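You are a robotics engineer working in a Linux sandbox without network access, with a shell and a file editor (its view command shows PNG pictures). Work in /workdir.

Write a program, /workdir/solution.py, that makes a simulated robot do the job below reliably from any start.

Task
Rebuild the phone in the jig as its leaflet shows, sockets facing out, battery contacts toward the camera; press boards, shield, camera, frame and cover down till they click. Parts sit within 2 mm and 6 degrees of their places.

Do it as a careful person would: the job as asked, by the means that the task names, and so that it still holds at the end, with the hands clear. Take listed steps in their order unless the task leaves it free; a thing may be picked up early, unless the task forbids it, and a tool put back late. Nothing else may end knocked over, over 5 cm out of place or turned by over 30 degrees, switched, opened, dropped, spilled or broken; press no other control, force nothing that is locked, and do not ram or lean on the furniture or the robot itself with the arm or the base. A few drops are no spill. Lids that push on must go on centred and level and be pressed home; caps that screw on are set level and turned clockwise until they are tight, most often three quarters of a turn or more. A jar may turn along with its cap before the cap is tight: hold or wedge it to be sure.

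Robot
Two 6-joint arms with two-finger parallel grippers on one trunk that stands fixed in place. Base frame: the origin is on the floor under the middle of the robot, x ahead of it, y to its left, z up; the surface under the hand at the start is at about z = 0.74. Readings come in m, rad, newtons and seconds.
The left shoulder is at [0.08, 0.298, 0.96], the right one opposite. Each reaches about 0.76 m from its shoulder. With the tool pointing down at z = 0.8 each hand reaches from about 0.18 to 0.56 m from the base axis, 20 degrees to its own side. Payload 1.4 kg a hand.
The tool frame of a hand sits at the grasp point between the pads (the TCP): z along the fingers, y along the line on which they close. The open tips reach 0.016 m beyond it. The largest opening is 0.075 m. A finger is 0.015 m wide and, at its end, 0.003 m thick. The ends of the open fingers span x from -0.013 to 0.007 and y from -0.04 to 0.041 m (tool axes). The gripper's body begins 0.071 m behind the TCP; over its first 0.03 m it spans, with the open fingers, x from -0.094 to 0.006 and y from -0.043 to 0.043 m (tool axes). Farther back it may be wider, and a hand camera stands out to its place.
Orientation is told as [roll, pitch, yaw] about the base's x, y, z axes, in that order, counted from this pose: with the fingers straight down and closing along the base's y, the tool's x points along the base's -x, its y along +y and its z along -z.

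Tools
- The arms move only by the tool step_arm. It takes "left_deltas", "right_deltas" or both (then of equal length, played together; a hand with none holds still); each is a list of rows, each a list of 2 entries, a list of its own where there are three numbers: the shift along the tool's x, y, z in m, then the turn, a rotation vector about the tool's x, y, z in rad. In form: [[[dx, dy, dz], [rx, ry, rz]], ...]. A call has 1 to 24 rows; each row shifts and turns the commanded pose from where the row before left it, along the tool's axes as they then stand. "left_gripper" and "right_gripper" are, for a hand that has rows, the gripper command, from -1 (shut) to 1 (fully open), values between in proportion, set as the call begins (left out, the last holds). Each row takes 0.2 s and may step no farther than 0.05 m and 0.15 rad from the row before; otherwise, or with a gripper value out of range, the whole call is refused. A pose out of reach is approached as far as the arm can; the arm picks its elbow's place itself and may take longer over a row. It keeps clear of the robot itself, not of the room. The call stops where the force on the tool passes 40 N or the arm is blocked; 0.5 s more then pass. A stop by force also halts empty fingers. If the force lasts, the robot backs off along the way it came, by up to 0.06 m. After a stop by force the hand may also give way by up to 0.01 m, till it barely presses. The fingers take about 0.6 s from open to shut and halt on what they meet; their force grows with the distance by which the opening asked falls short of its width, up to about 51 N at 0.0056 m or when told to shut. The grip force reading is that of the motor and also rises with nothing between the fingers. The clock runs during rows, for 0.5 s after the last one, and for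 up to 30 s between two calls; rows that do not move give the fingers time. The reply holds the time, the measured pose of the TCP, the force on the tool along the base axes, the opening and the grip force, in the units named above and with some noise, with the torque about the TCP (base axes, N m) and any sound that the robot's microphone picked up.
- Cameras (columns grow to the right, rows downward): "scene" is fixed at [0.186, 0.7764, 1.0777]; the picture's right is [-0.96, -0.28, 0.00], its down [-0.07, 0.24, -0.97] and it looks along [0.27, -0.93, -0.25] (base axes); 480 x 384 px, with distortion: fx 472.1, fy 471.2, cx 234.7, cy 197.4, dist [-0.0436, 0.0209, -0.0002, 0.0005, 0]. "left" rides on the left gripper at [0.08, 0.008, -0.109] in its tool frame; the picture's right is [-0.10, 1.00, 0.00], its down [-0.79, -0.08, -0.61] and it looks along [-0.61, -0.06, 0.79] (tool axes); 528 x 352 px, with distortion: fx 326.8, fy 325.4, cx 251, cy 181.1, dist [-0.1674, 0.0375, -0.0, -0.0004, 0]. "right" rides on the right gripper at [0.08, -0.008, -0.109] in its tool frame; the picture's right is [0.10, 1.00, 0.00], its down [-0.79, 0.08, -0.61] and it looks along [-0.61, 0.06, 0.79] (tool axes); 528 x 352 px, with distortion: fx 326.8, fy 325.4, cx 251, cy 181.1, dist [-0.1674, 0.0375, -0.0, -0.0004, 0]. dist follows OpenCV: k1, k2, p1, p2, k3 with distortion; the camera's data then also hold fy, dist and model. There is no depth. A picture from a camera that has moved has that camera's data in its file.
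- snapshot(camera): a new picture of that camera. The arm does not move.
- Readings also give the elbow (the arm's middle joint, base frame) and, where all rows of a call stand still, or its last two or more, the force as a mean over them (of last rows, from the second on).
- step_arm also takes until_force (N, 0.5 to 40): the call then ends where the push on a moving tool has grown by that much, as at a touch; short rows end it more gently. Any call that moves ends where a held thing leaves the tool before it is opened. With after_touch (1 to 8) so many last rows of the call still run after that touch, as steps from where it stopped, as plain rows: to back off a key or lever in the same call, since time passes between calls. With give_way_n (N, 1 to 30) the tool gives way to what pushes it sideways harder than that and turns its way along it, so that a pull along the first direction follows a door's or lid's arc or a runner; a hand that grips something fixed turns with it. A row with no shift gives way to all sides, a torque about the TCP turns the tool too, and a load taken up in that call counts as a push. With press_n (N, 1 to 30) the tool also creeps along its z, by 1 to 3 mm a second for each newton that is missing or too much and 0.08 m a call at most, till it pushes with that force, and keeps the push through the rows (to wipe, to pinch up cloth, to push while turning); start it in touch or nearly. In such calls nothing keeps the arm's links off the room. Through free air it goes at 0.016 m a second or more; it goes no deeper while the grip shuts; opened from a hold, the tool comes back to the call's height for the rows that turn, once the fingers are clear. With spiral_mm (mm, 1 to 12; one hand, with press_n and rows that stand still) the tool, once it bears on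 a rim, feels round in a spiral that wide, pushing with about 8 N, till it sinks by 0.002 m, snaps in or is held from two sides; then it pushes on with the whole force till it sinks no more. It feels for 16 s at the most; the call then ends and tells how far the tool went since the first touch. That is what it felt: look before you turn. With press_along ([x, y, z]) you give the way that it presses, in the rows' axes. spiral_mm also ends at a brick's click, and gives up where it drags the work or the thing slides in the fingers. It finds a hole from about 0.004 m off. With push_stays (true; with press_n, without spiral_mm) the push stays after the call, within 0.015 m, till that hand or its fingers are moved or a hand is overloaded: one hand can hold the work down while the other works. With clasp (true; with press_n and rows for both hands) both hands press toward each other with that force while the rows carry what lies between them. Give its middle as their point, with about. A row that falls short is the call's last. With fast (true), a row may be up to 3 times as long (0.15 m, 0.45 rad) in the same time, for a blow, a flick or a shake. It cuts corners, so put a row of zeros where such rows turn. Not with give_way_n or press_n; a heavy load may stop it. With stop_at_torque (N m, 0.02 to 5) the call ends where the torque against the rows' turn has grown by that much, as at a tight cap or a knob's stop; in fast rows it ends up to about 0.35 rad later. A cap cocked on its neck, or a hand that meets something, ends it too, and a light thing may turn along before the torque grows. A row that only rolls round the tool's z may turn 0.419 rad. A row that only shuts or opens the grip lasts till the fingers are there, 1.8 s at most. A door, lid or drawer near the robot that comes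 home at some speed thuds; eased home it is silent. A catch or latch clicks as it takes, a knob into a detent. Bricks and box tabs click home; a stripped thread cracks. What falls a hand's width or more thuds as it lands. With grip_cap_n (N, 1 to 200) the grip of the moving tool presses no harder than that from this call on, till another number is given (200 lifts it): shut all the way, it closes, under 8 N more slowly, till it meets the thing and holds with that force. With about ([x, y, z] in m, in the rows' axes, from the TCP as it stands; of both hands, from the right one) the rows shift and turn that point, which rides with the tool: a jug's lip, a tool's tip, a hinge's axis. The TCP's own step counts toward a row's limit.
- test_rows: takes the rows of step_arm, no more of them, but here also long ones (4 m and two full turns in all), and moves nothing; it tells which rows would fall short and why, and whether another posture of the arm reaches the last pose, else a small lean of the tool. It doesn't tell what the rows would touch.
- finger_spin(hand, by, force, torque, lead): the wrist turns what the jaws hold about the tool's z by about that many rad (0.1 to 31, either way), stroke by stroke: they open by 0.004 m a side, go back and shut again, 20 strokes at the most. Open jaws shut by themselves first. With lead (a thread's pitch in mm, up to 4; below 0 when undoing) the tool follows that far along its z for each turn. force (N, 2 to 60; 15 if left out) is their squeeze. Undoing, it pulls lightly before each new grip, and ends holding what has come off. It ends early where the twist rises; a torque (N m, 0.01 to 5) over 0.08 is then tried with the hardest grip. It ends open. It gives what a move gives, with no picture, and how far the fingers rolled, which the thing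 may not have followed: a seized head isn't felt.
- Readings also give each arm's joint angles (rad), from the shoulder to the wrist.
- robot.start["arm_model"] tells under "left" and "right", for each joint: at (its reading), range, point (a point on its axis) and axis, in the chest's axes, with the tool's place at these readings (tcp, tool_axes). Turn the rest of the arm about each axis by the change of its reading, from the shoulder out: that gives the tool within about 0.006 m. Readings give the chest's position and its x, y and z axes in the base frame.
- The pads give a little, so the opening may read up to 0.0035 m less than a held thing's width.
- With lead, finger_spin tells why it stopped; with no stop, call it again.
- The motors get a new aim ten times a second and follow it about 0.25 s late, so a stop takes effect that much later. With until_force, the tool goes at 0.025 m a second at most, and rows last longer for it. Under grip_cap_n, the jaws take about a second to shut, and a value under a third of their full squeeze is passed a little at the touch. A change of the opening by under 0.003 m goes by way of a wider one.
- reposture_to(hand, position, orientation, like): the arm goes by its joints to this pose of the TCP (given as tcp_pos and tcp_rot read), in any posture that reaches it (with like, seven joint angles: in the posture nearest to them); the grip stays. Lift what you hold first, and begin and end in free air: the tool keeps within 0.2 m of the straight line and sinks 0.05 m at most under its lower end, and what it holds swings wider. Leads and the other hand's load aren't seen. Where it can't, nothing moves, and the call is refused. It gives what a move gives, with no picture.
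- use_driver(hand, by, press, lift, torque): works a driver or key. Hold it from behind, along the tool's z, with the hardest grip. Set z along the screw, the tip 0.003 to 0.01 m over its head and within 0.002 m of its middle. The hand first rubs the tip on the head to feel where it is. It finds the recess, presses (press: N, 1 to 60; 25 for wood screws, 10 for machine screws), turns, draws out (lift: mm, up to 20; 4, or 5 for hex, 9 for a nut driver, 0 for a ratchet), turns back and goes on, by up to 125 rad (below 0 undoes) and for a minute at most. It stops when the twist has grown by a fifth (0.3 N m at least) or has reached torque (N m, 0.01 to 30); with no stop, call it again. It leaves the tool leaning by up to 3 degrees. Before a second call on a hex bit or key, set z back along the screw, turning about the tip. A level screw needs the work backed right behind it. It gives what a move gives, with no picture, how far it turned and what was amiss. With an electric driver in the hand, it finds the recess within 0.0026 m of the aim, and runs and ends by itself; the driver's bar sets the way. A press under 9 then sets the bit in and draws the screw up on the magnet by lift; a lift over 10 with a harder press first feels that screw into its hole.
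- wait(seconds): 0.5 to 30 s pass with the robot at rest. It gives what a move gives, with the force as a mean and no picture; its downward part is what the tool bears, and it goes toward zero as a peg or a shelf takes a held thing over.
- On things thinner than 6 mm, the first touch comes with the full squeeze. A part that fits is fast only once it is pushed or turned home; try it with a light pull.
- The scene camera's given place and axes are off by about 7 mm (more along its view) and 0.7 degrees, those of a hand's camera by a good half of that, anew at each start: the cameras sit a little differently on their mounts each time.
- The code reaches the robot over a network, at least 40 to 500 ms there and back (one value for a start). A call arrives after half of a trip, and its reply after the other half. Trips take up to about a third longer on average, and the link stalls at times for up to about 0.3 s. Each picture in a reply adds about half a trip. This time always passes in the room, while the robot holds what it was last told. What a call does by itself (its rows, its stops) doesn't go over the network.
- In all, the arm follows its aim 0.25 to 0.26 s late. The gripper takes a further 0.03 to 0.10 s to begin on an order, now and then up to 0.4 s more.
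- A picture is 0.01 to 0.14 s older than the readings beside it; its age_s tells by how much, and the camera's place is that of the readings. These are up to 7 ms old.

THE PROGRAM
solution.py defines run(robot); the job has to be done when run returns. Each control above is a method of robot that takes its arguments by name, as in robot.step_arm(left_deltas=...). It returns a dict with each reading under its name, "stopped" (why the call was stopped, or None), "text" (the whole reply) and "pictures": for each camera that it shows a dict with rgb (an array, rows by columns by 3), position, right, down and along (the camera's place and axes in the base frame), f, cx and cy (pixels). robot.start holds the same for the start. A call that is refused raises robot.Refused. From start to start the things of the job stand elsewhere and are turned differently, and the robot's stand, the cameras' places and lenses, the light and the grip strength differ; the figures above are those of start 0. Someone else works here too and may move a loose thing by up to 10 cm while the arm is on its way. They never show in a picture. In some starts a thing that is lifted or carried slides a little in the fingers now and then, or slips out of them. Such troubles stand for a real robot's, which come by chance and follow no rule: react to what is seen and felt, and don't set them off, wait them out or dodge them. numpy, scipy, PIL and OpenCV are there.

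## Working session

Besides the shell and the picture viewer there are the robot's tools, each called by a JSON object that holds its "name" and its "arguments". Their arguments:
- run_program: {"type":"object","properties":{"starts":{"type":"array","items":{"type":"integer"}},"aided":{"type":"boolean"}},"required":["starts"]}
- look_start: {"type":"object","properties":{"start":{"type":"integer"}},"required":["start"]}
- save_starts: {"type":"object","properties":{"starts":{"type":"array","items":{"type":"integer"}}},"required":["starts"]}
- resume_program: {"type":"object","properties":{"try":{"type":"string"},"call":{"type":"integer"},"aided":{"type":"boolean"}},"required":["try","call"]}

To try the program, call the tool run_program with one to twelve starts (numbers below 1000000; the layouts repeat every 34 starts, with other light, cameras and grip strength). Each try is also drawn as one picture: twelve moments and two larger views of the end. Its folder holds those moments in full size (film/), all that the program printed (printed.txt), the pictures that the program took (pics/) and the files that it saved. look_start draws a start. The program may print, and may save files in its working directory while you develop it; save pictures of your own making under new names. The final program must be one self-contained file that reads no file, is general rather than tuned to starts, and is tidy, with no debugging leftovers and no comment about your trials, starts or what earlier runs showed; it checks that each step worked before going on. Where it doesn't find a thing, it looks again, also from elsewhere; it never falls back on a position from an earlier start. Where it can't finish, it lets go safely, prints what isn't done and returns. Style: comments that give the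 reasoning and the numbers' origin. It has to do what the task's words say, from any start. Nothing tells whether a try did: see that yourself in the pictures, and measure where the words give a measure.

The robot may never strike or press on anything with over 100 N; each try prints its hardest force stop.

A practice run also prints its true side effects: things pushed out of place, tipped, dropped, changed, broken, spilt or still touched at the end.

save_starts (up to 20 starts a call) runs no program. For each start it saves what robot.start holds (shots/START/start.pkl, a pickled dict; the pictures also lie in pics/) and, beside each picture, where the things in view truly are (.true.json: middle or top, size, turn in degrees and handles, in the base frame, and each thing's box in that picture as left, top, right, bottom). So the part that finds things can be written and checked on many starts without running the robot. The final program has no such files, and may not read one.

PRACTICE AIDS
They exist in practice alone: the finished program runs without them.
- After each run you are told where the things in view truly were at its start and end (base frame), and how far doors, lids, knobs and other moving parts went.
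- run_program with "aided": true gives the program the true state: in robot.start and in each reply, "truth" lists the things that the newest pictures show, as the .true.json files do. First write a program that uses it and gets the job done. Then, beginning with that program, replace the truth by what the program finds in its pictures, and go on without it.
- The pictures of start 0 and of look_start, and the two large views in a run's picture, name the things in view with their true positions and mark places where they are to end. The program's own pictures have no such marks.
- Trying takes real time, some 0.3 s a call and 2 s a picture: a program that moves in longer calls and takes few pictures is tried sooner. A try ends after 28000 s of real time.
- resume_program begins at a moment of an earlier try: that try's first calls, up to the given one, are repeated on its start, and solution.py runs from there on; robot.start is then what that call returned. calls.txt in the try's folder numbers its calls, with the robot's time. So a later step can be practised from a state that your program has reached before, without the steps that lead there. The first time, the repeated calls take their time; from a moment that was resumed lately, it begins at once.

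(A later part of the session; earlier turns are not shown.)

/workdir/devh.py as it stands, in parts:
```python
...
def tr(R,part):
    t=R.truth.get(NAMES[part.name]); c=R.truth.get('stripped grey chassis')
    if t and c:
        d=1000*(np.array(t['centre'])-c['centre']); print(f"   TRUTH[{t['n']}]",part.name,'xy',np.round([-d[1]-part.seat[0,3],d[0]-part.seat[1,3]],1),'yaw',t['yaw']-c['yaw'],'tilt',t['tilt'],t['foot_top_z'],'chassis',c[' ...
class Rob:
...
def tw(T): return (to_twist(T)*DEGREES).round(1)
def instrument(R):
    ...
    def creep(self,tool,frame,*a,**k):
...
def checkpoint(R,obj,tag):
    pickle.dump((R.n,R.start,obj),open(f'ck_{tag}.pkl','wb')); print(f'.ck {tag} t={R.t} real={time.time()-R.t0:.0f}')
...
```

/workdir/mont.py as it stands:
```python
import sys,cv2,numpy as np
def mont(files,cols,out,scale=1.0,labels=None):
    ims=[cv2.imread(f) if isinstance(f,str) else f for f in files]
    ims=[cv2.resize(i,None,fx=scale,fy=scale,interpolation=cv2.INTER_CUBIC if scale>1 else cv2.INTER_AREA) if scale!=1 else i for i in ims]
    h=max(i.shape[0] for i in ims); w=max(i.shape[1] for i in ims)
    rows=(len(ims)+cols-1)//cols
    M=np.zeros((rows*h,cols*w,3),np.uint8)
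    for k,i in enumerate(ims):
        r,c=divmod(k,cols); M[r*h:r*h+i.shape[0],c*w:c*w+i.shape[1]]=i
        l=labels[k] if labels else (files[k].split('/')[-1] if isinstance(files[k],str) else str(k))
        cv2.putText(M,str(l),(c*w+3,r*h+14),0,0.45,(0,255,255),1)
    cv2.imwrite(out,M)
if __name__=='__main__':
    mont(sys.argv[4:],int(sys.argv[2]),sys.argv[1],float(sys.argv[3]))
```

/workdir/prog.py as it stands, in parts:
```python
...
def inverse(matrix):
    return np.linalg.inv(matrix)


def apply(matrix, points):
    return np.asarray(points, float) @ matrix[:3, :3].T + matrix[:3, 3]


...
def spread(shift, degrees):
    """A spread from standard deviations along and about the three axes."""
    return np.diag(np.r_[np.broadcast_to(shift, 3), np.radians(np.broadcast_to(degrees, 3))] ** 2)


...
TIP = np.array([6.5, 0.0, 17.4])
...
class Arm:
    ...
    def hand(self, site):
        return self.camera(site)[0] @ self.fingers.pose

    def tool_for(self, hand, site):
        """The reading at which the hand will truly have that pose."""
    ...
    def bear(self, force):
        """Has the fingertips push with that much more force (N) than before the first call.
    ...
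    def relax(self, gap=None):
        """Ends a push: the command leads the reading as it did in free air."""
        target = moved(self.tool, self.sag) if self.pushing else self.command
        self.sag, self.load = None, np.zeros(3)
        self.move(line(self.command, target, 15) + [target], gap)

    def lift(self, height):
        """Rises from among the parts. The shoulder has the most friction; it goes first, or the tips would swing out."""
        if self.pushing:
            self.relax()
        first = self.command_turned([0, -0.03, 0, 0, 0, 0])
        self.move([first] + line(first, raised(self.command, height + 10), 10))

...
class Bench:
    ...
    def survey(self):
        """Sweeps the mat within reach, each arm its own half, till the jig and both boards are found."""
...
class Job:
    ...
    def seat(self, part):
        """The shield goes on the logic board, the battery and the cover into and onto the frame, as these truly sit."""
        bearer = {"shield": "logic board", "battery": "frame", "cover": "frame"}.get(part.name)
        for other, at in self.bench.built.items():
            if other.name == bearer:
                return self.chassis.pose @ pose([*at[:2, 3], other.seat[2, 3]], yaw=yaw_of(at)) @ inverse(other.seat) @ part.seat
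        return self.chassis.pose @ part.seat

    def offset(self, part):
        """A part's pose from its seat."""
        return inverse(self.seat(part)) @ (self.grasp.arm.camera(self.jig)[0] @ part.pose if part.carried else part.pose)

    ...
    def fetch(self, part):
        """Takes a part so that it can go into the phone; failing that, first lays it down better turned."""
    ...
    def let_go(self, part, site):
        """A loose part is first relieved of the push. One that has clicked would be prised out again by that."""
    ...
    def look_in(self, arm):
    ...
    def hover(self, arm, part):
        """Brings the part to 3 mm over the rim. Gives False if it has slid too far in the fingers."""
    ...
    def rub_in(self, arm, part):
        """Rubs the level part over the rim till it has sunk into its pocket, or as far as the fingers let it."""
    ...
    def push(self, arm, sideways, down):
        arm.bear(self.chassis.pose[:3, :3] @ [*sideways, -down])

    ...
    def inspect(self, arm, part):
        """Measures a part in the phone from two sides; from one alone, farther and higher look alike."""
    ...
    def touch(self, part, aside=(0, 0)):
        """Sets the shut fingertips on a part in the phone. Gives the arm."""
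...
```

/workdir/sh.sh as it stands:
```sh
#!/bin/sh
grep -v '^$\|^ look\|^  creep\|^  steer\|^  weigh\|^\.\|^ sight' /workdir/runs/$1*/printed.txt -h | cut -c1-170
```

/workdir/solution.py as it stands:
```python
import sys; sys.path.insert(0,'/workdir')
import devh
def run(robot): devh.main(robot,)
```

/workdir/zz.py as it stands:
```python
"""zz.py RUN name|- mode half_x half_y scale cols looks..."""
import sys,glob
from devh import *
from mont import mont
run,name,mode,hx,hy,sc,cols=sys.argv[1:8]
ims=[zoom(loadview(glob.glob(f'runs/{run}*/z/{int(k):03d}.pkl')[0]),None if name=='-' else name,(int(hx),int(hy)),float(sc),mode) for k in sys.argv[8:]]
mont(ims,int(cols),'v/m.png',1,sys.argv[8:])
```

```bash
cd /workdir; ./sh.sh 034
```

```text
===== logic board
pick[3] logic board left 0 35
picked[16] tip [-0.1  0.   1.2] rot [-0.6 -0.3  0.4] 15.1
hover[26]  edge [ 0.6  0.6  3.  -0.8  0.1 -0.3] F [ 1.4 -0.1  0.8] tips [12.9 14.6  1.2] 15.1
   [28] t=39.0  ['heard: snap']
rubbed[28]  edge [ 0.6  0.3 -0.1 -0.8  0.1 -0.1] F [-0.1  1.3  2.8] tips [12.9 14.6  1.2] 15.1
INSPECT[34] logic board [ 0.3  0.1  0.3  0.  -0.1  0.4] sd [0.1 0.2 0.2 0.2 0.2 0.2] True 0
   TRUTH[34] logic board xy [-0.  0.] yaw 0.0 tilt 0 [0.768, 0.772] chassis [0.523, -0.002, 0.767] -90.0
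===== shield
pick[34] shield left 0 30
picked[61] tip [ 0.  -0.8  1.1] rot [-0.2  0.5 -1.6] 19.8
hover[72]  edge [ 0.   0.8  2.4 -0.3  0.  -0.2] F [ 2.3 -1.4  0.6] tips [-0.1 -0.7  1.1] 19.8
rubbed[76]  edge [-0.2  0.2  0.9 -0.2  0.1 -0.3] F [1.1 0.5 0.4] tips [-0.1 -0.6  1.1] 19.8
   [77] t=83.9  ['heard: snap']
INSPECT[83] shield [-0.   0.   0.2  1.1 -0.6 -0.7] sd [0.2 0.3 0.3 0.6 0.7 0.7] True 0
   TRUTH[83] shield xy [ 0.  -0.6] yaw 0.0 tilt 0 [0.77, 0.773] chassis [0.523, -0.002, 0.767] -90.0
===== camera
pick[83] camera left 0 35
picked[100] tip [-0.  -0.1  2. ] rot [-0.3 -0.6 -0.4] 10.8
hover[111]  edge [ 0.1 -0.1  4.2 -0.3  0.6  0.5] F [-5.5  3.  -0.1] tips [-0.  -0.1  2.2] 10.8
   [118] t=124.6  ['heard: snap']
rubbed[118]  edge [ 0.5 -0.   0.3 -1.1  0.6  0.7] F [ 1.5 -2.   0.7] tips [-0.  -0.1  2.2] 10.8
INSPECT[124] camera [ 0.2  0.1 -0.1  0.7 -1.7  0.2] sd [0.2 0.3 0.3 1.2 1.3 1.5] True 0
   TRUTH[124] camera xy [-0.2 -0.2] yaw 0.0 tilt 0 [0.767, 0.775] chassis [0.523, -0.002, 0.767] -90.0
===== buzzer
pick[124] buzzer right 0 35
picked[140] tip [ 0.  -0.8  1.4] rot [ 0.2  0.1 -0. ] 9.7
hover[158]  edge [ 0.2  0.3  2.9 -1.1 -0.1 -0.3] F [ 0.5 -0.2  1.1] tips [-0.1 -0.9  1.5] 9.7
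rubbed[205]  edge [ 0.5 -0.5 -0.1 -0.5 -1.  -0.9] F [1.4 2.1 5.3] tips [-0.2 -1.1  1.6] 9.7
INSPECT[212] buzzer [ 0.2 -0.3 -0.1  0.3 -0.3  0. ] sd [0.2 0.2 0.1 0.8 0.9 2. ] False 0
   TRUTH[212] buzzer xy [-0.1 -0.5] yaw -2.0 tilt 7 [0.767, 0.773] chassis [0.523, -0.002, 0.767] -90.0
===== earphone socket
pick[212] earphone socket left 0 35
picked[226] tip [ 0.  -0.6  2.4] rot [-0.6  0.1  0.3] 7.9
hover[238]  edge [ 0.8  0.5  3.  -0.5  0.4  0.2] F [-1.9  0.6 -0.5] tips [ 0.  -0.5  2.5] 7.9
rubbed[248]  edge [-0.2 -0.1  0.5 -0.6  0.5  0.4] F [-1.7  0.4  1. ] tips [-0.  -0.4  2.5] 7.9
INSPECT[255] earphone socket [-0.4 -0.3 -0.1  0.2 -0.2  0.1] sd [0.2 0.2 0.1 0.7 0.9 1.1] False 0
   TRUTH[255] earphone socket xy [-0.9 -0.6] yaw 0.0 tilt 0 [0.767, 0.772] chassis [0.523, -0.002, 0.767] -90.0
===== port board
pick[255] port board left 0 20
picked[271] tip [-0.1  1.2  1.6] rot [ 0.5 -0.1 -0.3] 7.9
hover[286]  edge [-0.3  0.2  3.6 -0.7  1.  -0. ] F [ 1.7 -1.8  0.9] tips [0.3 1.2 1.5] 7.9
   [296] t=306.1  ['heard: snap']
rubbed[296]  edge [0.3 0.3 0.4 2.1 0.3 0.3] F [-0.3 -1.7  1. ] tips [0.3 1.4 1.5] 7.9
INSPECT[302] port board [0.1 0.7 0.3 7.1 0.7 1. ] sd [0.2 0.2 0.4 1.3 1.  0.6] True 0
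   TRUTH[302] port board xy [-0.5 -0. ] yaw 0.0 tilt 0 [0.767, 0.772] chassis [0.523, -0.002, 0.767] -90.0
===== speaker
pick[302] speaker left 0 20
picked[314] tip [-0.   0.7  1.8] rot [ 1.2 -0.3  0.8] 16.2
hover[323]  edge [ 0.6 -0.6  4.  -1.1  0.6 -0.2] F [-7.4  6.4  0.3] tips [-0.1  0.7  1.8] 16.2
rubbed[353]  edge [ 0.3  0.   0.3 -0.8  1.5  0.5] F [ 2.3 -1.4  2.1] tips [-0.1  0.8  1.8] 16.2
INSPECT[360] speaker [-0.3  0.1 -0.  -0.7  0.1 -0.1] sd [0.2 0.2 0.1 0.6 0.7 0.9] False 0
   TRUTH[360] speaker xy [-0.1 -0. ] yaw 0.0 tilt 0 [0.767, 0.772] chassis [0.523, -0.002, 0.767] -90.0
===== frame
pick[360] frame right 0 25
picked[398] tip [-0.2  0.4 -0.2] rot [ 0.2  0.7 -0.4] 58.0
hover[406]  edge [-0.1  2.1  3.1 -6.6 -0.5 -0.1] F [-0.3 -1.5  1.2] tips [ -0.2 -27.7  -0.1] 58.0
hooked[456]  edge [-0.2 -0.7 -6.  -5.1 -2.3 -0.2] F [2.  0.9 0.8] tips [ -0.2 -27.7  -0.1] 58.0
INSPECT[469] frame [ 0.3 -3.   1.2 -0.2 -0.5  0.1] sd [0.2 0.2 0.1 0.1 0.1 0.2] False 0
   TRUTH[469] frame xy [-1.  0.] yaw 0.0 tilt 0 [0.767, 0.775] chassis [0.523, -0.002, 0.767] -90.0
pick[469] frame right 0 25
picked[510] tip [-0.1  0.   1.2] rot [ 0.1  0.3 -0.1] 58.0
hover[518]  edge [ 0.   3.   6.  -6.4 -0.1 -0. ] F [0.7 0.6 0.8] tips [ -0.1 -28.    1.2] 58.0
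hooked[557]  edge [ 0.3 -0.1  0.2 -0.6 -1.1 -0.1] F [2.  1.3 0.3] tips [ -0.4 -28.4   0.6] 58.0
   [559] t=546.2  ['heard: snap']
INSPECT[565] frame [ 0.6 -0.2 -0.2 -0.2 -0.2 -0.3] sd [0.1 0.1 0.1 0.1 0.2 0.1] True 0
   TRUTH[565] frame xy [-0.  0.] yaw 0.0 tilt 0 [0.766, 0.774] chassis [0.523, -0.002, 0.767] -90.0
===== battery
pick[565] battery right 0 20
picked[585] tip [-0.  -0.2  3. ] rot [ 0.6  0.4 -0. ] 38.9
hover[605]  edge [-0.1  0.2 10.7 -0.1 -0.1  0. ] F [-2.  -1.7  0.7] tips [-0.1 -0.1  3. ] 38.9
rubbed[615]  edge [ 0.  -0.2  3.5 -0.3 -0.5 -0.2] F [4.1 4.1 1.8] tips [-0.  -0.1  3. ] 38.9
INSPECT[622] battery [-0.5  0.1  0.6  0.4 -0.   0.1] sd [0.2 0.2 0.2 0.2 0.3 0.3] False 0
   TRUTH[622] battery xy [ 0.7 -0.5] yaw 0.0 tilt 0 [0.767, 0.774] chassis [0.523, -0.002, 0.767] -90.0
===== cover
pick[622] cover right 0 25
picked[656] tip [-0.  -1.7  0.5] rot [-0.4 -0.1  0. ] 58.0
hover[666]  edge [-0.4  4.7  4.  -6.3 -0.1 -0.1] F [-3.3 -2.1  0.9] tips [ -0.  -29.9   0.5] 58.0
hooked[703]  edge [-0.3  1.4  0.3 -1.8 -2.4 -0.1] F [ 3.4  0.8 -0.1] tips [ -0.2 -29.9   0.2] 58.0
INSPECT[714] cover [-0.1 -0.3  1.2 -0.  -0.2  0.4] sd [0.2 0.2 0.1 0.1 0.2 0.2] False 0
   TRUTH[714] cover xy [-0.  0.] yaw 0.0 tilt 0 [0.772, 0.776] chassis [0.523, -0.002, 0.767] -90.0
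NUDGE[714]
TOUCH[714] cover
   [738] t=724.1  ['heard: snap']
INSPECT[744] cover [-0.5 -0.4  0.  -0.5 -0.7  0.1] sd [0.1 0.1 0.2 0.1 0.2 0.1] True 0
   TRUTH[744] cover xy [-0.  0.] yaw 0.0 tilt 0 [0.771, 0.775] chassis [0.523, -0.002, 0.767] -90.0
END calls 745 real 1169
```

```bash
cd /workdir; cp prog.py old/prog_034.py; awk '/^===== buzzer/,/^===== earph/' runs/034*/printed.txt | grep -v 'creep' | cut -c1-250 | tail -48; python3 zz.py 034 buz p 24 20 8 4 158 $(grep -o '^\.look\[[0-9]*' runs/034*/printed.txt | cut -d[ -f2 | awk '$1>160 && $1<=205' | tail -5) 210 212
```

```text
 sight[142] right jig True (array([525.,  -0., 764.]), -87.1)
 look[144] r 0.3s q0.55 d [ 1.1 -1.   2.2  0.4 -0.3 -0.3] jig0.47 cha0.57 fin0.75 buz0.74
.look[144]  edge [-3.9 -1.3 56.5  0.7  1.1  0.6] F [-3.  -1.6  0.5] tips [ 0.  -0.9  1.4] 9.7
 look[148] r 0.3s q0.49 d [ 0.3  0.1 -0.5 -0.2  0.3  0. ] jig0.28 cha0.50 fin0.69 buz0.71
.look[148]  edge [ 0.5  1.4  7.8 -0.5  0.  -0.1] F [0.9 1.2 0.9] tips [-0.  -0.9  1.5] 9.7
 look[158] r 0.3s q0.47 d [ 0.1 -0.2 -0.3 -0.1  0.   0.1] jig0.34 cha0.48 fin0.68 buz0.76
.look[158]  edge [ 0.2  0.3  2.9 -1.1 -0.1 -0.3] F [ 0.5 -0.2  1.1] tips [-0.1 -0.9  1.5] 9.7
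hover[158]  edge [ 0.2  0.3  2.9 -1.1 -0.1 -0.3] F [ 0.5 -0.2  1.1] tips [-0.1 -0.9  1.5] 9.7
 look[164] r 0.4s q0.47 d [ 0.1 -0.4  0.  -0.1  0.   0.1] jig0.36 cha0.48 fin0.68 buz0.79
.look[164]  edge [-0.3 -0.4  2.  -1.6 -0.  -0.2] F [-0.2 -0.7  1.4] tips [-0.1 -0.9  1.5] 9.7
  steer[164] (0.2 0.3 2.9|0.2 0.5 1.1) (-0.4 -0.6 2.4|0.1 1.6 0.3) (-0.4 -0.8 2.2|-0.3 1.6 1.1) (-0.4 -0.8 2.0|0.9 -1.8 1.2) (-0.4 -0.8 1.9|1.3 -0.8 0.6) (-0.6 -0.6 1.7|0.7 -0.2 1.4)
 look[170] r 0.3s q0.47 d [0.4 0.2 0.6 0.  0.  0. ] jig0.42 cha0.47 fin0.69 buz0.81
.look[170]  edge [-0.6  3.2  0.9 -1.  -0.2 -0.6] F [-0.4 -1.3  3. ] tips [-0.2 -0.9  1.6] 9.7
  steer[170] (-0.3 -0.4 2.0|0.7 -0.2 1.4) (1.8 1.3 1.0|1.2 0.3 1.3) (1.5 0.7 0.7|3.3 -2.6 0.6) (1.3 0.7 0.6|2.9 -2.6 2.8) (-0.4 3.1 0.6|0.0 2.0 1.2) (-0.5 3.0 0.3|1.3 -0.5 3.0)
 look[176] r 0.4s q0.46 d [ 0.4  0.2 -0.7  0.  -0.   0. ] jig0.39 cha0.46 fin0.67 buz0.75
.look[176]  edge [-1.   1.7  1.  -0.9 -1.  -0.1] F [3.4 2.2 0.7] tips [-0.2 -0.9  1.6] 9.7
  steer[176] (-0.6 3.2 0.9|1.3 -0.5 3.0) (-0.6 3.3 1.4|-2.5 6.7 1.4) (-1.0 2.5 1.5|-0.5 2.0 2.2) (-1.0 2.4 1.4|-1.1 3.6 3.1) (-0.9 2.3 1.6|-1.1 2.9 1.6) (-0.8 1.4 1.8|-2.0 3.5 0.7)
 look[182] r 0.4s q0.47 d [ 0.2 -0.1 -0.  -0.   0.1  0.1] jig0.34 cha0.48 fin0.66 buz0.76
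.look[182]  edge [-0.9  0.5  1.  -0.8 -1.4  0.3] F [5.8 2.2 2. ] tips [-0.2 -1.   1.6] 9.7
  steer[182] (-1.0 1.7 1.0|-2.0 3.5 0.7) (-1.1 1.4 0.6|1.1 -0.3 2.8) (-1.1 1.4 0.8|-2.1 3.9 2.1) (-1.0 1.2 0.3|-1.0 5.1 2.6) (-0.9 0.8 0.8|-5.2 8.6 2.3) (-1.0 0.5 0.9|-1.9 5.9 2.0)
 look[188] r 0.4s q0.46 d [0.1 0.2 0.2 0.  0.  0.1] jig0.36 cha0.47 fin0.69 buz0.77
.look[188]  edge [-0.7  0.1  0.9 -0.4 -1.2 -0.2] F [5.7 2.5 1.8] tips [-0.2 -1.   1.6] 9.7
  steer[188] (-0.9 0.5 1.0|-1.9 5.9 2.0) (-1.4 0.1 0.7|-1.8 3.5 2.4) (-0.8 0.3 0.7|-1.3 4.1 2.9) (-0.6 0.3 0.6|-1.8 3.7 2.5) (-0.8 0.1 1.0|-4.6 8.6 1.9) (-0.4 0.1 0.6|-2.2 5.8 1.8)
 look[194] r 0.4s q0.47 d [ 0.1 -0.1  0.7  0.  -0.  -0. ] jig0.38 cha0.48 fin0.67 buz0.73
.look[194]  edge [ 0.5 -1.1  0.6 -0.9 -1.1 -0.8] F [-1.8 -1.8  1.3] tips [-0.2 -1.   1.6] 9.7
  steer[194] (-0.7 0.1 0.9|-2.2 5.8 1.8) (-0.6 0.1 0.5|-3.4 5.3 2.3) (-0.4 -0.0 0.4|-1.9 2.9 2.5) (0.7 -1.5 -0.1|0.7 -1.4 1.9) (0.7 -1.5 -0.1|3.3 -2.3 1.4) (0.5 -1.1 -0.2|1.7 -1.9 1.3)
 look[200] r 0.4s q0.46 d [ 0.4 -0.4  0.2 -0.1  0.  -0. ] jig0.38 cha0.47 fin0.67 buz0.76
.look[200]  edge [ 0.6 -1.   0.4 -0.8 -1.  -0.9] F [-1.7 -1.4  2.4] tips [-0.2 -1.   1.6] 9.7
  steer[200] (0.5 -1.1 0.6|1.7 -1.9 1.3) (0.7 -1.5 0.7|2.5 -1.9 2.5) (0.4 -1.7 0.6|1.5 -1.0 1.7) (0.5 -1.5 0.5|0.5 -1.6 2.5) (0.4 -1.3 0.5|4.7 -7.2 2.2) (0.1 -1.4 0.4|1.3 -1.8 2.4)
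 look[205] r 0.4s q0.47 d [-0.1 -0.3 -0.1 -0.   0.  -0. ] jig0.40 cha0.47 fin0.67 buz0.74
.look[205]  edge [ 0.5 -0.5 -0.1 -0.5 -1.  -0.9] F [1.4 2.1 5.3] tips [-0.2 -1.1  1.6] 9.7
  steer[205] (0.6 -1.0 0.4|1.3 -1.8 2.4) (0.7 -0.4 0.0|0.3 -0.9 2.6) (0.8 -0.4 0.0|1.3 -1.9 2.9) (0.7 -0.2 -0.2|3.4 -4.8 3.1) (0.3 -0.1 0.1|-2.0 1.5 5.3)
rubbed[205]  edge [ 0.5 -0.5 -0.1 -0.5 -1.  -0.9] F [1.4 2.1 5.3] tips [-0.2 -1.1  1.6] 9.7
 look[210] r 0.4s q0.60 d [ 0.4 -0.6  0.3  0.1  0.1  0.1] jig0.55 cha0.60 buz0.84 fin0.73
 look[212] r 0.4s q0.64 d [ 0.9  0.  -0.3  0.3 -0.1  0. ] jig0.54 cha0.67 buz0.79 fin0.66
  weigh 30.7 [ 0.2 -0.3 -0.1  0.3 -0.3  0. ]
  weigh 31.9 [ 0.2  0.  -0.3  1.5 -2.1  0. ]
  weigh 28.0 [ 0.6 -0.5  0.2  0.8 -4.5 -0. ]
  weigh 28.3 [ 0.5 -0.4  0.1  2.7 -3.5 -0.1]
  weigh 26.5 [ 0.3 -0.3  0.1  3.4 -1.1 -0.1]
  weigh 24.5 [ 0.1 -0.3  0.1  2.5  1.8 -0. ]
  weigh 25.1 [ 0.  -0.6  0.2  0.4  3.3 -0.2]
  weigh 24.5 [ 0.1 -0.8  0.3 -1.5  2.5  0.2]
  weigh 27.7 [ 0.3 -0.9  0.3 -1.9 -0.1  0.2]
  weigh 29.0 [ 0.5 -0.8  0.3 -0.9 -3.  -0.1]
INSPECT[212] buzzer [ 0.2 -0.3 -0.1  0.3 -0.3  0. ] sd [0.2 0.2 0.1 0.8 0.9 2. ] False 0
   TRUTH[212] buzzer xy [-0.1 -0.5] yaw -2.0 tilt 7 [0.767, 0.773] chassis [0.523, -0.002, 0.767] -90.0
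===== earphone socket
```

View /workdir/v/m.png

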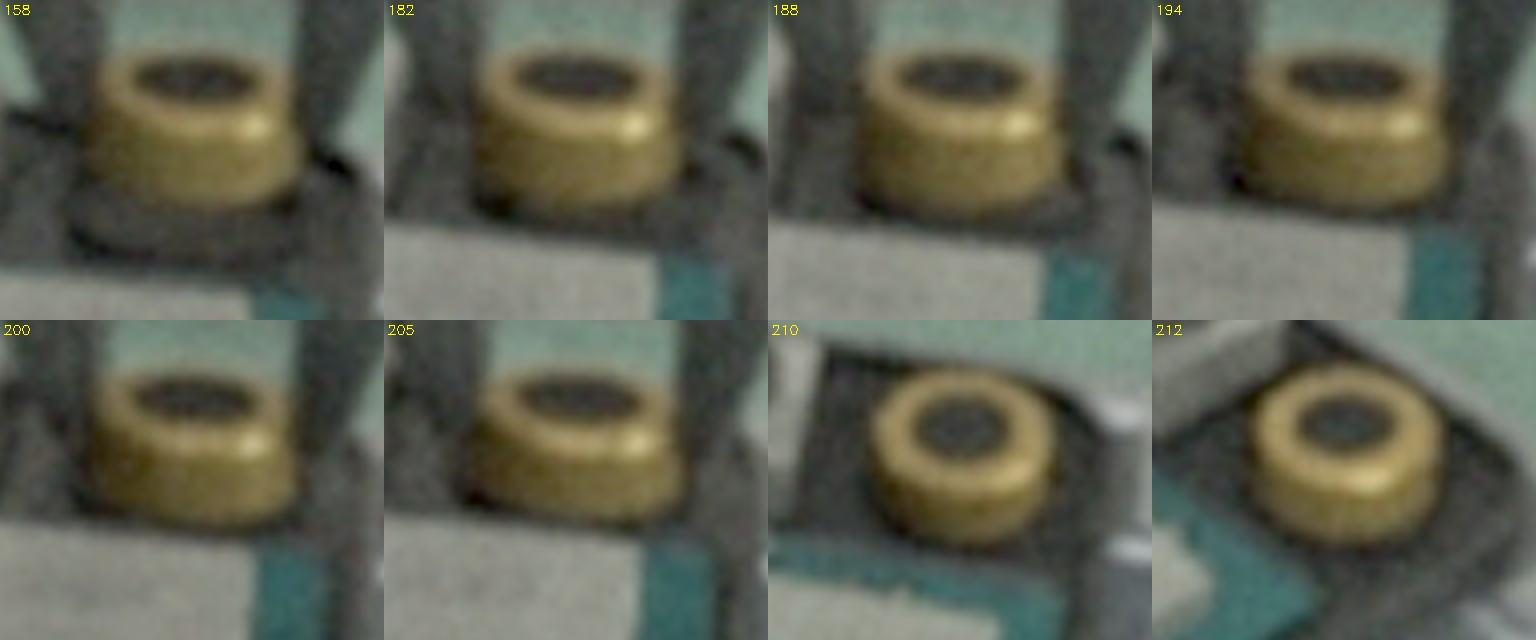

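```bash
cd /workdir; cat > exp11.py <<'EOF'
from devh import *
def run(robot):
    R=Rob(robot); instrument(R); J=Job(R)
    try:
        J.bench.survey()
        p=J.bench.parts[3]; p.tips=(1.2,2.4)
        J.fetch(p); arm=J.grasp.arm
        J.hover(arm,p); J.rub_in(arm,p); tr(R,p)
        checkpoint(R,J,f'{R.n}')
        for f in (2,5,8,12):
            J.push(arm,(0,0),f); J.look_in(arm); tr(R,p)
        J.let_go(p,J.jig); J.inspect(arm,p)
        checkpoint(R,J,f'{R.n}')
        arm=J.touch(p)
        for f in (2,5,8,12,16):
            J.push(arm,(0,0),f); p.spread=spread((0.3,0.3,0.5),(3,3,1)); J.look_in(arm); print(tw(J.offset(p)),apply(inverse(J.seat(p))@arm.hand(J.jig),TIP)); tr(R,p)
        arm.lift(35); J.inspect(arm,p)
        checkpoint(R,J,f'{R.n}')
    except Exception: traceback.print_exc(file=sys.stdout)
    print(f'END calls {R.n} real {time.time()-R.t0:.0f}'); print('\n'*3000)
EOF
printf "import sys; sys.path.insert(0,'/workdir')\nfrom exp11 import run\n" > solution.py; python3 -c "import solution"
```

```text
(no output)
```

{"name": "run_program", "arguments": {"starts": [34], "aided": true}}

```text
start 34: the program ran to its end; ended at 103 s after 90 calls; force stops 0; side effects: none; picture: runs/035_start34/film.png
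truly, at the start (base frame, m): blue earphone socket middle [0.48, 0.293, 0.756], turned -121.0 degrees; round gold buzzer motor middle [0.431, 0.211, 0.756], turned -121.0 degrees; black ringer speaker middle [0.4, 0.25, 0.756], turned -121.0 degrees; slim black battery middle [0.437, -0.091, 0.757], turned -30.0 degrees; teal logic board middle [0.521, 0.257, 0.756], turned -121.0 degrees; silver shield cover middle [0.494, 0.18, 0.753], turned -121.0 degrees; square camera module middle [0.455, 0.252, 0.758], turned -121.0 degrees; green port board middle [0.433, 0.305, 0.756], turned -121.0 degrees; white middle frame middle [0.549, -0.102, 0.755], turned -120.0 degrees; red back cover middle [0.502, -0.181, 0.755], turned -120.0 degrees; white parts board middle [0.463, 0.238, 0.747], turned -121.0 degrees; cracked display middle [0.453, 0.453, 0.756], turned -90.0 degrees; black spares board middle [0.453, 0.453, 0.747], turned -90.0 degrees; stripped grey chassis middle [0.523, 0.048, 0.767], turned -90.0 degrees; grey parts board middle [0.503, -0.129, 0.749], turned -120.0 degrees; red scrap tray middle [0.578, 0.438, 0.75], turned -90.0 degrees
truly, at the end (base frame, m): blue earphone socket middle [0.48, 0.293, 0.756], turned -121.0 degrees; round gold buzzer motor middle [0.569, 0.031, 0.77], turned -91.0 degrees; black ringer speaker middle [0.4, 0.25, 0.756], turned -121.0 degrees; slim black battery middle [0.437, -0.091, 0.757], turned -30.0 degrees; teal logic board middle [0.521, 0.257, 0.756], turned -121.0 degrees; silver shield cover middle [0.494, 0.18, 0.753], turned -121.0 degrees; square camera module middle [0.455, 0.252, 0.758], turned -121.0 degrees; green port board middle [0.433, 0.305, 0.756], turned -121.0 degrees; white middle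 frame middle [0.549, -0.102, 0.755], turned -120.0 degrees; red back cover middle [0.502, -0.181, 0.755], turned -120.0 degrees; stripped grey chassis middle [0.523, 0.048, 0.767], turned -90.0 degrees; grey parts board middle [0.503, -0.129, 0.749], turned -120.0 degrees; white parts board middle [0.463, 0.238, 0.747], turned -121.0 degrees; phone rebuild leaflet middle [0.782, -0.071, 0.873], turned -96.0 degrees; red scrap tray middle [0.578, 0.438, 0.75], turned -90.0 degrees; cracked display middle [0.453, 0.453, 0.756], turned -90.0 degrees
```

```bash
cd /workdir; grep -v '^$\|^ look\|creep\|steer' runs/035*/printed.txt | cut -c1-150
```

```text
 sight[3] left jig True (array([532.,  42., 764.]), -89.4)
 sight[3] left white board True (array([452., 234., 740.]), -119.6)
 sight[3] left grey board True (array([ 500., -132.,  740.]), -118.5)
pick[3] buzzer left 0 30
picked[17] tip [-0.1 -0.6  1.4] rot [-0.6 -0.1 -0.2] 9.7
.look[19]  edge [-5.7  1.9 47.   0.5  0.5 -0.7] F [ 3.2 -1.3  0.3] tips [-0.1 -0.7  1.3] 9.7
.look[31]  edge [-0.1 -1.1  7.6 -0.5  1.   0.3] F [-2.7  2.4 -0.6] tips [-0.1 -0.7  1.3] 9.7
.look[37]  edge [ 0.3 -0.3  2.9 -0.1  1.2  0.4] F [ 0.6 -1.5  0.8] tips [-0.2 -0.7  1.3] 9.7
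hover[37]  edge [ 0.3 -0.3  2.9 -0.1  1.2  0.4] F [ 0.6 -1.5  0.8] tips [-0.2 -0.7  1.3] 9.7
.look[43]  edge [-0.1  0.1 -0.1 -0.2  1.4  0.6] F [-6.4  3.7  2. ] tips [-0.1 -0.7  1.3] 9.7
rubbed[43]  edge [-0.1  0.1 -0.1 -0.2  1.4  0.6] F [-6.4  3.7  2. ] tips [-0.1 -0.7  1.3] 9.7
   TRUTH[43] buzzer xy [-0.1 -0.5] yaw 0.0 tilt 2 [0.768, 0.773] chassis [0.523, 0.048, 0.767] -90.0
.ck 43 t=51.2 real=69
.push[44] [0 0] 2 edge [ 0.2  0.4 -0.6 -0.2  1.4  0.6] F [-1.   1.1  3.9] tips [-0.1 -0.7  1.3] 9.7
.look[45]  edge [-0.   0.3 -0.3 -0.1  1.7  0.6] F [-1.   1.1  3.9] tips [-0.1 -0.7  1.3] 9.7
   TRUTH[45] buzzer xy [-0.1  0.5] yaw 0.0 tilt 2 [0.768, 0.773] chassis [0.523, 0.048, 0.767] -90.0
.push[46] [0 0] 5 edge [ 0.4 -0.4 -1.1 -0.3  1.6  0.5] F [ 2.4 -1.5  7.5] tips [-0.1 -0.7  1.3] 9.7
.look[47]  edge [-0.1  0.2 -0.3  0.1  1.9  0.6] F [ 2.4 -1.5  7.5] tips [-0.1 -0.7  1.3] 9.7
   TRUTH[47] buzzer xy [-0.1  0.5] yaw 0.0 tilt 2 [0.768, 0.773] chassis [0.523, 0.048, 0.767] -90.0
.push[48] [0 0] 8 edge [ 0.  -0.3 -1.4 -0.1  1.9  0.5] F [-0.1 -0.3  9.2] tips [-0.1 -0.7  1.3] 9.7
.look[49]  edge [-0.1  0.2 -0.3  0.3  2.2  0.6] F [-0.1 -0.3  9.2] tips [-0.1 -0.7  1.3] 9.7
   TRUTH[49] buzzer xy [-0.1  0.5] yaw 0.0 tilt 2 [0.768, 0.773] chassis [0.523, 0.048, 0.767] -90.0
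.push[50] [0 0] 12 edge [-0.1 -0.1 -1.9  0.   2.3  0.6] F [ 0.2 -0.2 12.6] tips [-0.1 -0.7  1.3] 9.7
.look[51]  edge [-0.1  0.3 -0.3  0.3  2.6  0.6] F [ 0.2 -0.2 12.6] tips [-0.1 -0.7  1.3] 9.7
   TRUTH[51] buzzer xy [-0.1  0.5] yaw 0.0 tilt 2 [0.768, 0.773] chassis [0.523, 0.048, 0.767] -90.0
  weigh 30.2 [ 0.1 -0.1  0.  -0.3  0.7  0. ]
  weigh 34.2 [-0.1 -0.1  0.  -0.6  4.6 -0.3]
  weigh 24.3 [ 0.3 -0.4  0.3 -0.5 -2.4 -0.3]
  weigh 23.4 [ 0.2 -0.2  0.3  1.9 -1.4 -0.2]
  weigh 26.5 [-0.  -0.1  0.3  2.6  2.3  0.1]
  weigh 31.4 [-0.3 -0.2  0.3  1.6  5.  -0.2]
  weigh 34.3 [-0.4 -0.4  0.3 -0.1  5.9 -0.4]
  weigh 32.8 [-0.3 -0.6  0.4 -2.2  4.4 -0.3]
  weigh 30.0 [-0.1 -0.7  0.4 -3.2  1.8 -0. ]
  weigh 27.4 [ 0.1 -0.6  0.4 -2.6 -1.1 -0.2]
INSPECT[58] buzzer [-0.4 -0.4  0.3 -0.1  5.9 -0.4] sd [0.2 0.3 0.2 1.2 1.3 4.8] False 0
   TRUTH[58] buzzer xy [-0.1  0.5] yaw 0.0 tilt 6 [0.767, 0.773] chassis [0.523, 0.048, 0.767] -90.0
.ck 58 t=69.3 real=97
TOUCH[58] buzzer
.push[75] [0 0] 2 [-2.8  0.   3.6]
[-0.3 -0.3 -0.2  0.5  7.  -1.1] [-0.03 -0.74  4.28]
   TRUTH[76] buzzer xy [-0.1  0.5] yaw -1.0 tilt 6 [0.767, 0.773] chassis [0.523, 0.048, 0.767] -90.0
.push[77] [0 0] 5 [ 0.1 -0.5  4.9]
[-0.2 -0.1 -0.3  0.8  7.  -1.1] [-0.07 -0.7   4.18]
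   TRUTH[78] buzzer xy [-0.1  0.5] yaw -1.0 tilt 6 [0.767, 0.773] chassis [0.523, 0.048, 0.767] -90.0
.push[79] [0 0] 8 [-2.4  1.5  8. ]
[-0.2 -0.1 -0.3  0.9  6.8 -1.1] [-0.03 -0.62  4.05]
   TRUTH[80] buzzer xy [-0.1  0.5] yaw -1.0 tilt 6 [0.767, 0.773] chassis [0.523, 0.048, 0.767] -90.0
.push[81] [0 0] 12 [ 0.3 -1.2 13.6]
[-0.2 -0.1 -0.3  1.2  6.4 -1.1] [-0.03 -0.6   3.96]
   TRUTH[82] buzzer xy [-0.1  0.5] yaw -2.0 tilt 5 [0.767, 0.773] chassis [0.523, 0.048, 0.767] -90.0
.push[83] [0 0] 16 [-1.2 -0.4 18.9]
[-0.2 -0.1 -0.4  1.6  6.3 -1.1] [-0.04 -0.72  3.94]
   TRUTH[84] buzzer xy [-0.1  0.5] yaw -2.0 tilt 5 [0.767, 0.773] chassis [0.523, 0.048, 0.767] -90.0
  weigh 30.8 [ 0.1 -0.   0.  -0.4  0.7  0. ]
  weigh 38.2 [-0.1 -0.1  0.1 -1.3  5.  -0.2]
  weigh 26.9 [ 0.3 -0.3  0.3 -0.6 -2.6 -0.2]
  weigh 24.1 [ 0.3 -0.1  0.3  1.6 -1.5 -0.1]
  weigh 27.7 [-0.  -0.1  0.3  2.1  2.3  0.1]
  weigh 35.2 [-0.2 -0.2  0.3  1.   5.1 -0.2]
  weigh 38.4 [-0.3 -0.4  0.4 -0.7  5.9 -0.1]
  weigh 37.9 [-0.3 -0.5  0.4 -2.3  4.9 -0.2]
  weigh 34.2 [-0.1 -0.6  0.4 -3.4  2.3 -0. ]
  weigh 29.0 [ 0.1 -0.5  0.4 -2.7 -0.8 -0.3]
INSPECT[90] buzzer [-0.3 -0.4  0.4 -0.7  5.9 -0.1] sd [0.2 0.3 0.2 1.1 1.3 4.8] False 0
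   TRUTH[90] buzzer xy [-0.1 -0.5] yaw -1.0 tilt 6 [0.767, 0.773] chassis [0.523, 0.048, 0.767] -90.0
.ck 90 t=102.7 real=146
END calls 90 real 146
```

```bash
cd /workdir; cat > exp11.py <<'EOF'
from devh import *
def run(robot):
    R=Rob(robot); instrument(R); J=Job(R)
    try:
        J.bench.survey()
        p=J.bench.parts[3]; p.tips=(1.2,2.4)
        ghost=copy.copy(p); ghost.height=-0.6
        def tip(arm): return apply(inverse(J.seat(p))@arm.hand(J.jig),TIP)+[0,0,0.9]
        ghost.pose=J.seat(p); arm=J.touch(ghost,(0,0))
        hand=arm.hand(J.jig)
        def goto(x,y,z,w=0.5):
            h=hand.copy(); h[:3,3]=apply(J.seat(p),[x,y,z])-h[:3,:3]@TIP
            arm.creep(arm.tool_for(h,J.jig),J.seat(p),(w,w,1,3,3,3))
        for k,(x,y) in enumerate(((0,0),(0,3),(0,1.5),(0,-2),(0,0.3))):
            if k: arm.relax(); goto(x,y,2,1); goto(x,y,0.3)
            for f in (3,6): arm.bear(np.array([0,0,-f]))
            J.look_in(arm); print('PROBE',x,y,tip(arm),arm.force)
        arm.lift(35)
        J.fetch(p); arm=J.grasp.arm
        J.hover(arm,p); J.rub_in(arm,p); tr(R,p)
        J.let_go(p,J.jig); J.inspect(arm,p)
        checkpoint(R,J,f'{R.n}')
        for k in range(2):
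            away=J.offset(p)
            arm=J.touch(p,3.3*away[2,:2]/np.linalg.norm(away[2,:2]))
            for f in (2,5):
                J.push(arm,(0,0),f); p.spread=spread((0.3,0.3,0.5),(5,5,1)); J.look_in(arm); print(tw(J.offset(p)),tip(arm)); tr(R,p)
            arm.lift(35); J.inspect(arm,p)
        checkpoint(R,J,f'{R.n}')
    except Exception: traceback.print_exc(file=sys.stdout)
    print(f'END calls {R.n} real {time.time()-R.t0:.0f}'); print('\n'*3000)
EOF
python3 -c "import solution"
```

```text
(no output)
```

{"name": "run_program", "arguments": {"starts": [34], "aided": true}}

```text
start 34: the program ran to its end; ended at 210 s after 211 calls; force stops 0; side effects: none; picture: runs/036_start34/film.png
truly, at the start (base frame, m): blue earphone socket middle [0.48, 0.293, 0.756], turned -121.0 degrees; round gold buzzer motor middle [0.431, 0.211, 0.756], turned -121.0 degrees; black ringer speaker middle [0.4, 0.25, 0.756], turned -121.0 degrees; slim black battery middle [0.437, -0.091, 0.757], turned -30.0 degrees; teal logic board middle [0.521, 0.257, 0.756], turned -121.0 degrees; silver shield cover middle [0.494, 0.18, 0.753], turned -121.0 degrees; square camera module middle [0.455, 0.252, 0.758], turned -121.0 degrees; green port board middle [0.433, 0.305, 0.756], turned -121.0 degrees; white middle frame middle [0.549, -0.102, 0.755], turned -120.0 degrees; red back cover middle [0.502, -0.181, 0.755], turned -120.0 degrees; white parts board middle [0.463, 0.238, 0.747], turned -121.0 degrees; cracked display middle [0.453, 0.453, 0.756], turned -90.0 degrees; black spares board middle [0.453, 0.453, 0.747], turned -90.0 degrees; stripped grey chassis middle [0.523, 0.048, 0.767], turned -90.0 degrees; grey parts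 board middle [0.503, -0.129, 0.749], turned -120.0 degrees; red scrap tray middle [0.578, 0.438, 0.75], turned -90.0 degrees
truly, at the end (base frame, m): blue earphone socket middle [0.48, 0.293, 0.756], turned -121.0 degrees; round gold buzzer motor middle [0.57, 0.032, 0.771], turned -148.0 degrees; black ringer speaker middle [0.4, 0.25, 0.756], turned -121.0 degrees; slim black battery middle [0.437, -0.091, 0.757], turned -30.0 degrees; teal logic board middle [0.521, 0.257, 0.756], turned -121.0 degrees; silver shield cover middle [0.494, 0.18, 0.753], turned -121.0 degrees; square camera module middle [0.455, 0.252, 0.758], turned -121.0 degrees; green port board middle [0.433, 0.305, 0.756], turned -121.0 degrees; white middle frame middle [0.549, -0.102, 0.755], turned -120.0 degrees; red back cover middle [0.502, -0.181, 0.755], turned -120.0 degrees; stripped grey chassis middle [0.523, 0.048, 0.767], turned -90.0 degrees; grey parts board middle [0.503, -0.129, 0.749], turned -120.0 degrees; white parts board middle [0.463, 0.238, 0.747], turned -121.0 degrees; phone rebuild leaflet middle [0.782, -0.071, 0.873], turned -96.0 degrees; red scrap tray middle [0.578, 0.438, 0.75], turned -90.0 degrees; cracked display middle [0.453, 0.453, 0.756], turned -90.0 degrees
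```

```bash
cd /workdir; grep -v '^$\|^ look\|creep\|steer\|weigh' runs/036*/printed.txt | cut -c1-150
```

```text
 sight[3] left jig True (array([532.,  41., 764.]), -89.4)
 sight[3] left white board True (array([452., 234., 740.]), -119.6)
 sight[3] left grey board True (array([ 500., -132.,  740.]), -118.5)
TOUCH[3] buzzer
PROBE 0 0 [-0.93 -1.92 -0.09] [-2.5  1.8  4. ]
PROBE 0 3 [ 0.11  3.17 -0.28] [ 4.1 -2.5  8.6]
PROBE 0 1.5 [-0.44  0.21 -0.19] [-0.5  0.7  6.2]
PROBE 0 -2 [-0.23 -3.58 -0.16] [ 3.9 -2.5  6.7]
PROBE 0 0.3 [ 0.02  0.23 -0.26] [ 2.2 -0.9  7.6]
pick[82] buzzer left 0 30
picked[115] tip [-0.1 -0.1  1.9] rot [-0.  -0.1 -0. ] 9.5
.look[117]  edge [-0.1  1.2 51.1  1.  -0.3 -0.4] F [-4.4  3.6  0.2] tips [-0.1 -0.2  1.9] 9.5
.look[120]  edge [-0.9 -1.7  7.3 -0.3  0.5  0.1] F [-7.3  4.9  0.3] tips [-0.1 -0.2  1.9] 9.5
.look[122]  edge [ 0.3  0.2  3.3 -0.   0.6  0.2] F [ 4.3 -2.9  0.6] tips [-0.2 -0.2  1.9] 9.5
hover[122]  edge [ 0.3  0.2  3.3 -0.   0.6  0.2] F [ 4.3 -2.9  0.6] tips [-0.2 -0.2  1.9] 9.5
.look[128]  edge [ 0.4 -0.5  0.6 -0.2  0.6  0.8] F [-3.6  3.3  1. ] tips [-0.2 -0.3  1.9] 9.5
.look[134]  edge [-0.   0.2 -0.2 -0.7  0.7  0.6] F [-2.6  1.   1.6] tips [-0.2 -0.3  1.9] 9.5
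rubbed[134]  edge [-0.   0.2 -0.2 -0.7  0.7  0.6] F [-2.6  1.   1.6] tips [-0.2 -0.3  1.9] 9.5
   TRUTH[134] buzzer xy [-0.1  0.5] yaw 0.0 tilt 1 [0.768, 0.773] chassis [0.523, 0.048, 0.767] -90.0
INSPECT[141] buzzer [-0.8 -0.8  0.2 -6.3  6.9 -0.2] sd [0.2 0.3 0.2 0.8 0.8 1. ] False 0
   TRUTH[141] buzzer xy [-0.1 -0.5] yaw -20.0 tilt 12 [0.767, 0.774] chassis [0.523, 0.048, 0.767] -90.0
.ck 141 t=141.0 real=169
TOUCH[141] buzzer
.push[177] [0 0] 2 [-1.9  0.5 11.6]
[-0.7 -0.4  0.  -1.3  4.7 -0.3] [-7.87 -4.57 -0.29]
   TRUTH[178] buzzer xy [0.9 0.5] yaw -22.0 tilt 8 [0.767, 0.773] chassis [0.523, 0.048, 0.767] -90.0
.push[179] [0 0] 5 [-10.9   5.3  11.7]
[-0.4 -0.3  0.1 -0.5  3.  -0.3] [-7.9  -4.61 -0.3 ]
   TRUTH[180] buzzer xy [0.9 0.5] yaw -22.0 tilt 8 [0.767, 0.773] chassis [0.523, 0.048, 0.767] -90.0
INSPECT[186] buzzer [ 2.  -0.1  0.5 -0.8 -5.8  0. ] sd [0.2 0.3 0.2 1.2 1.5 5. ] False 0
   TRUTH[186] buzzer xy [2.9 0.5] yaw -49.0 tilt 18 [0.767, 0.776] chassis [0.523, 0.048, 0.767] -90.0
TOUCH[186] buzzer
.push[202] [0 0] 2 [ 3.3 -3.4  7.3]
[ 1.9 -0.3  0.1  1.  -9.5  0.8] [4.92 0.05 5.34]
   TRUTH[203] buzzer xy [-0.1  0.5] yaw -53.0 tilt 1 [0.768, 0.773] chassis [0.523, 0.048, 0.767] -90.0
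.push[204] [0 0] 5 [-0.1  0.1  5.1]
[ 1.9  0.4  0.2  1.1 -9.5  0.9] [ 4.78 -0.23  4.33]
   TRUTH[205] buzzer xy [-0.1  0.5] yaw -54.0 tilt 14 [0.767, 0.775] chassis [0.523, 0.048, 0.767] -90.0
INSPECT[211] buzzer [-0.6  0.1  0.4  3.4  5.4  0. ] sd [0.2 0.2 0.2 1.2 1.3 4.8] False 0
   TRUTH[211] buzzer xy [-1.1  0.5] yaw -58.0 tilt 10 [0.767, 0.774] chassis [0.523, 0.048, 0.767] -90.0
.ck 211 t=209.9 real=256
END calls 211 real 256
```

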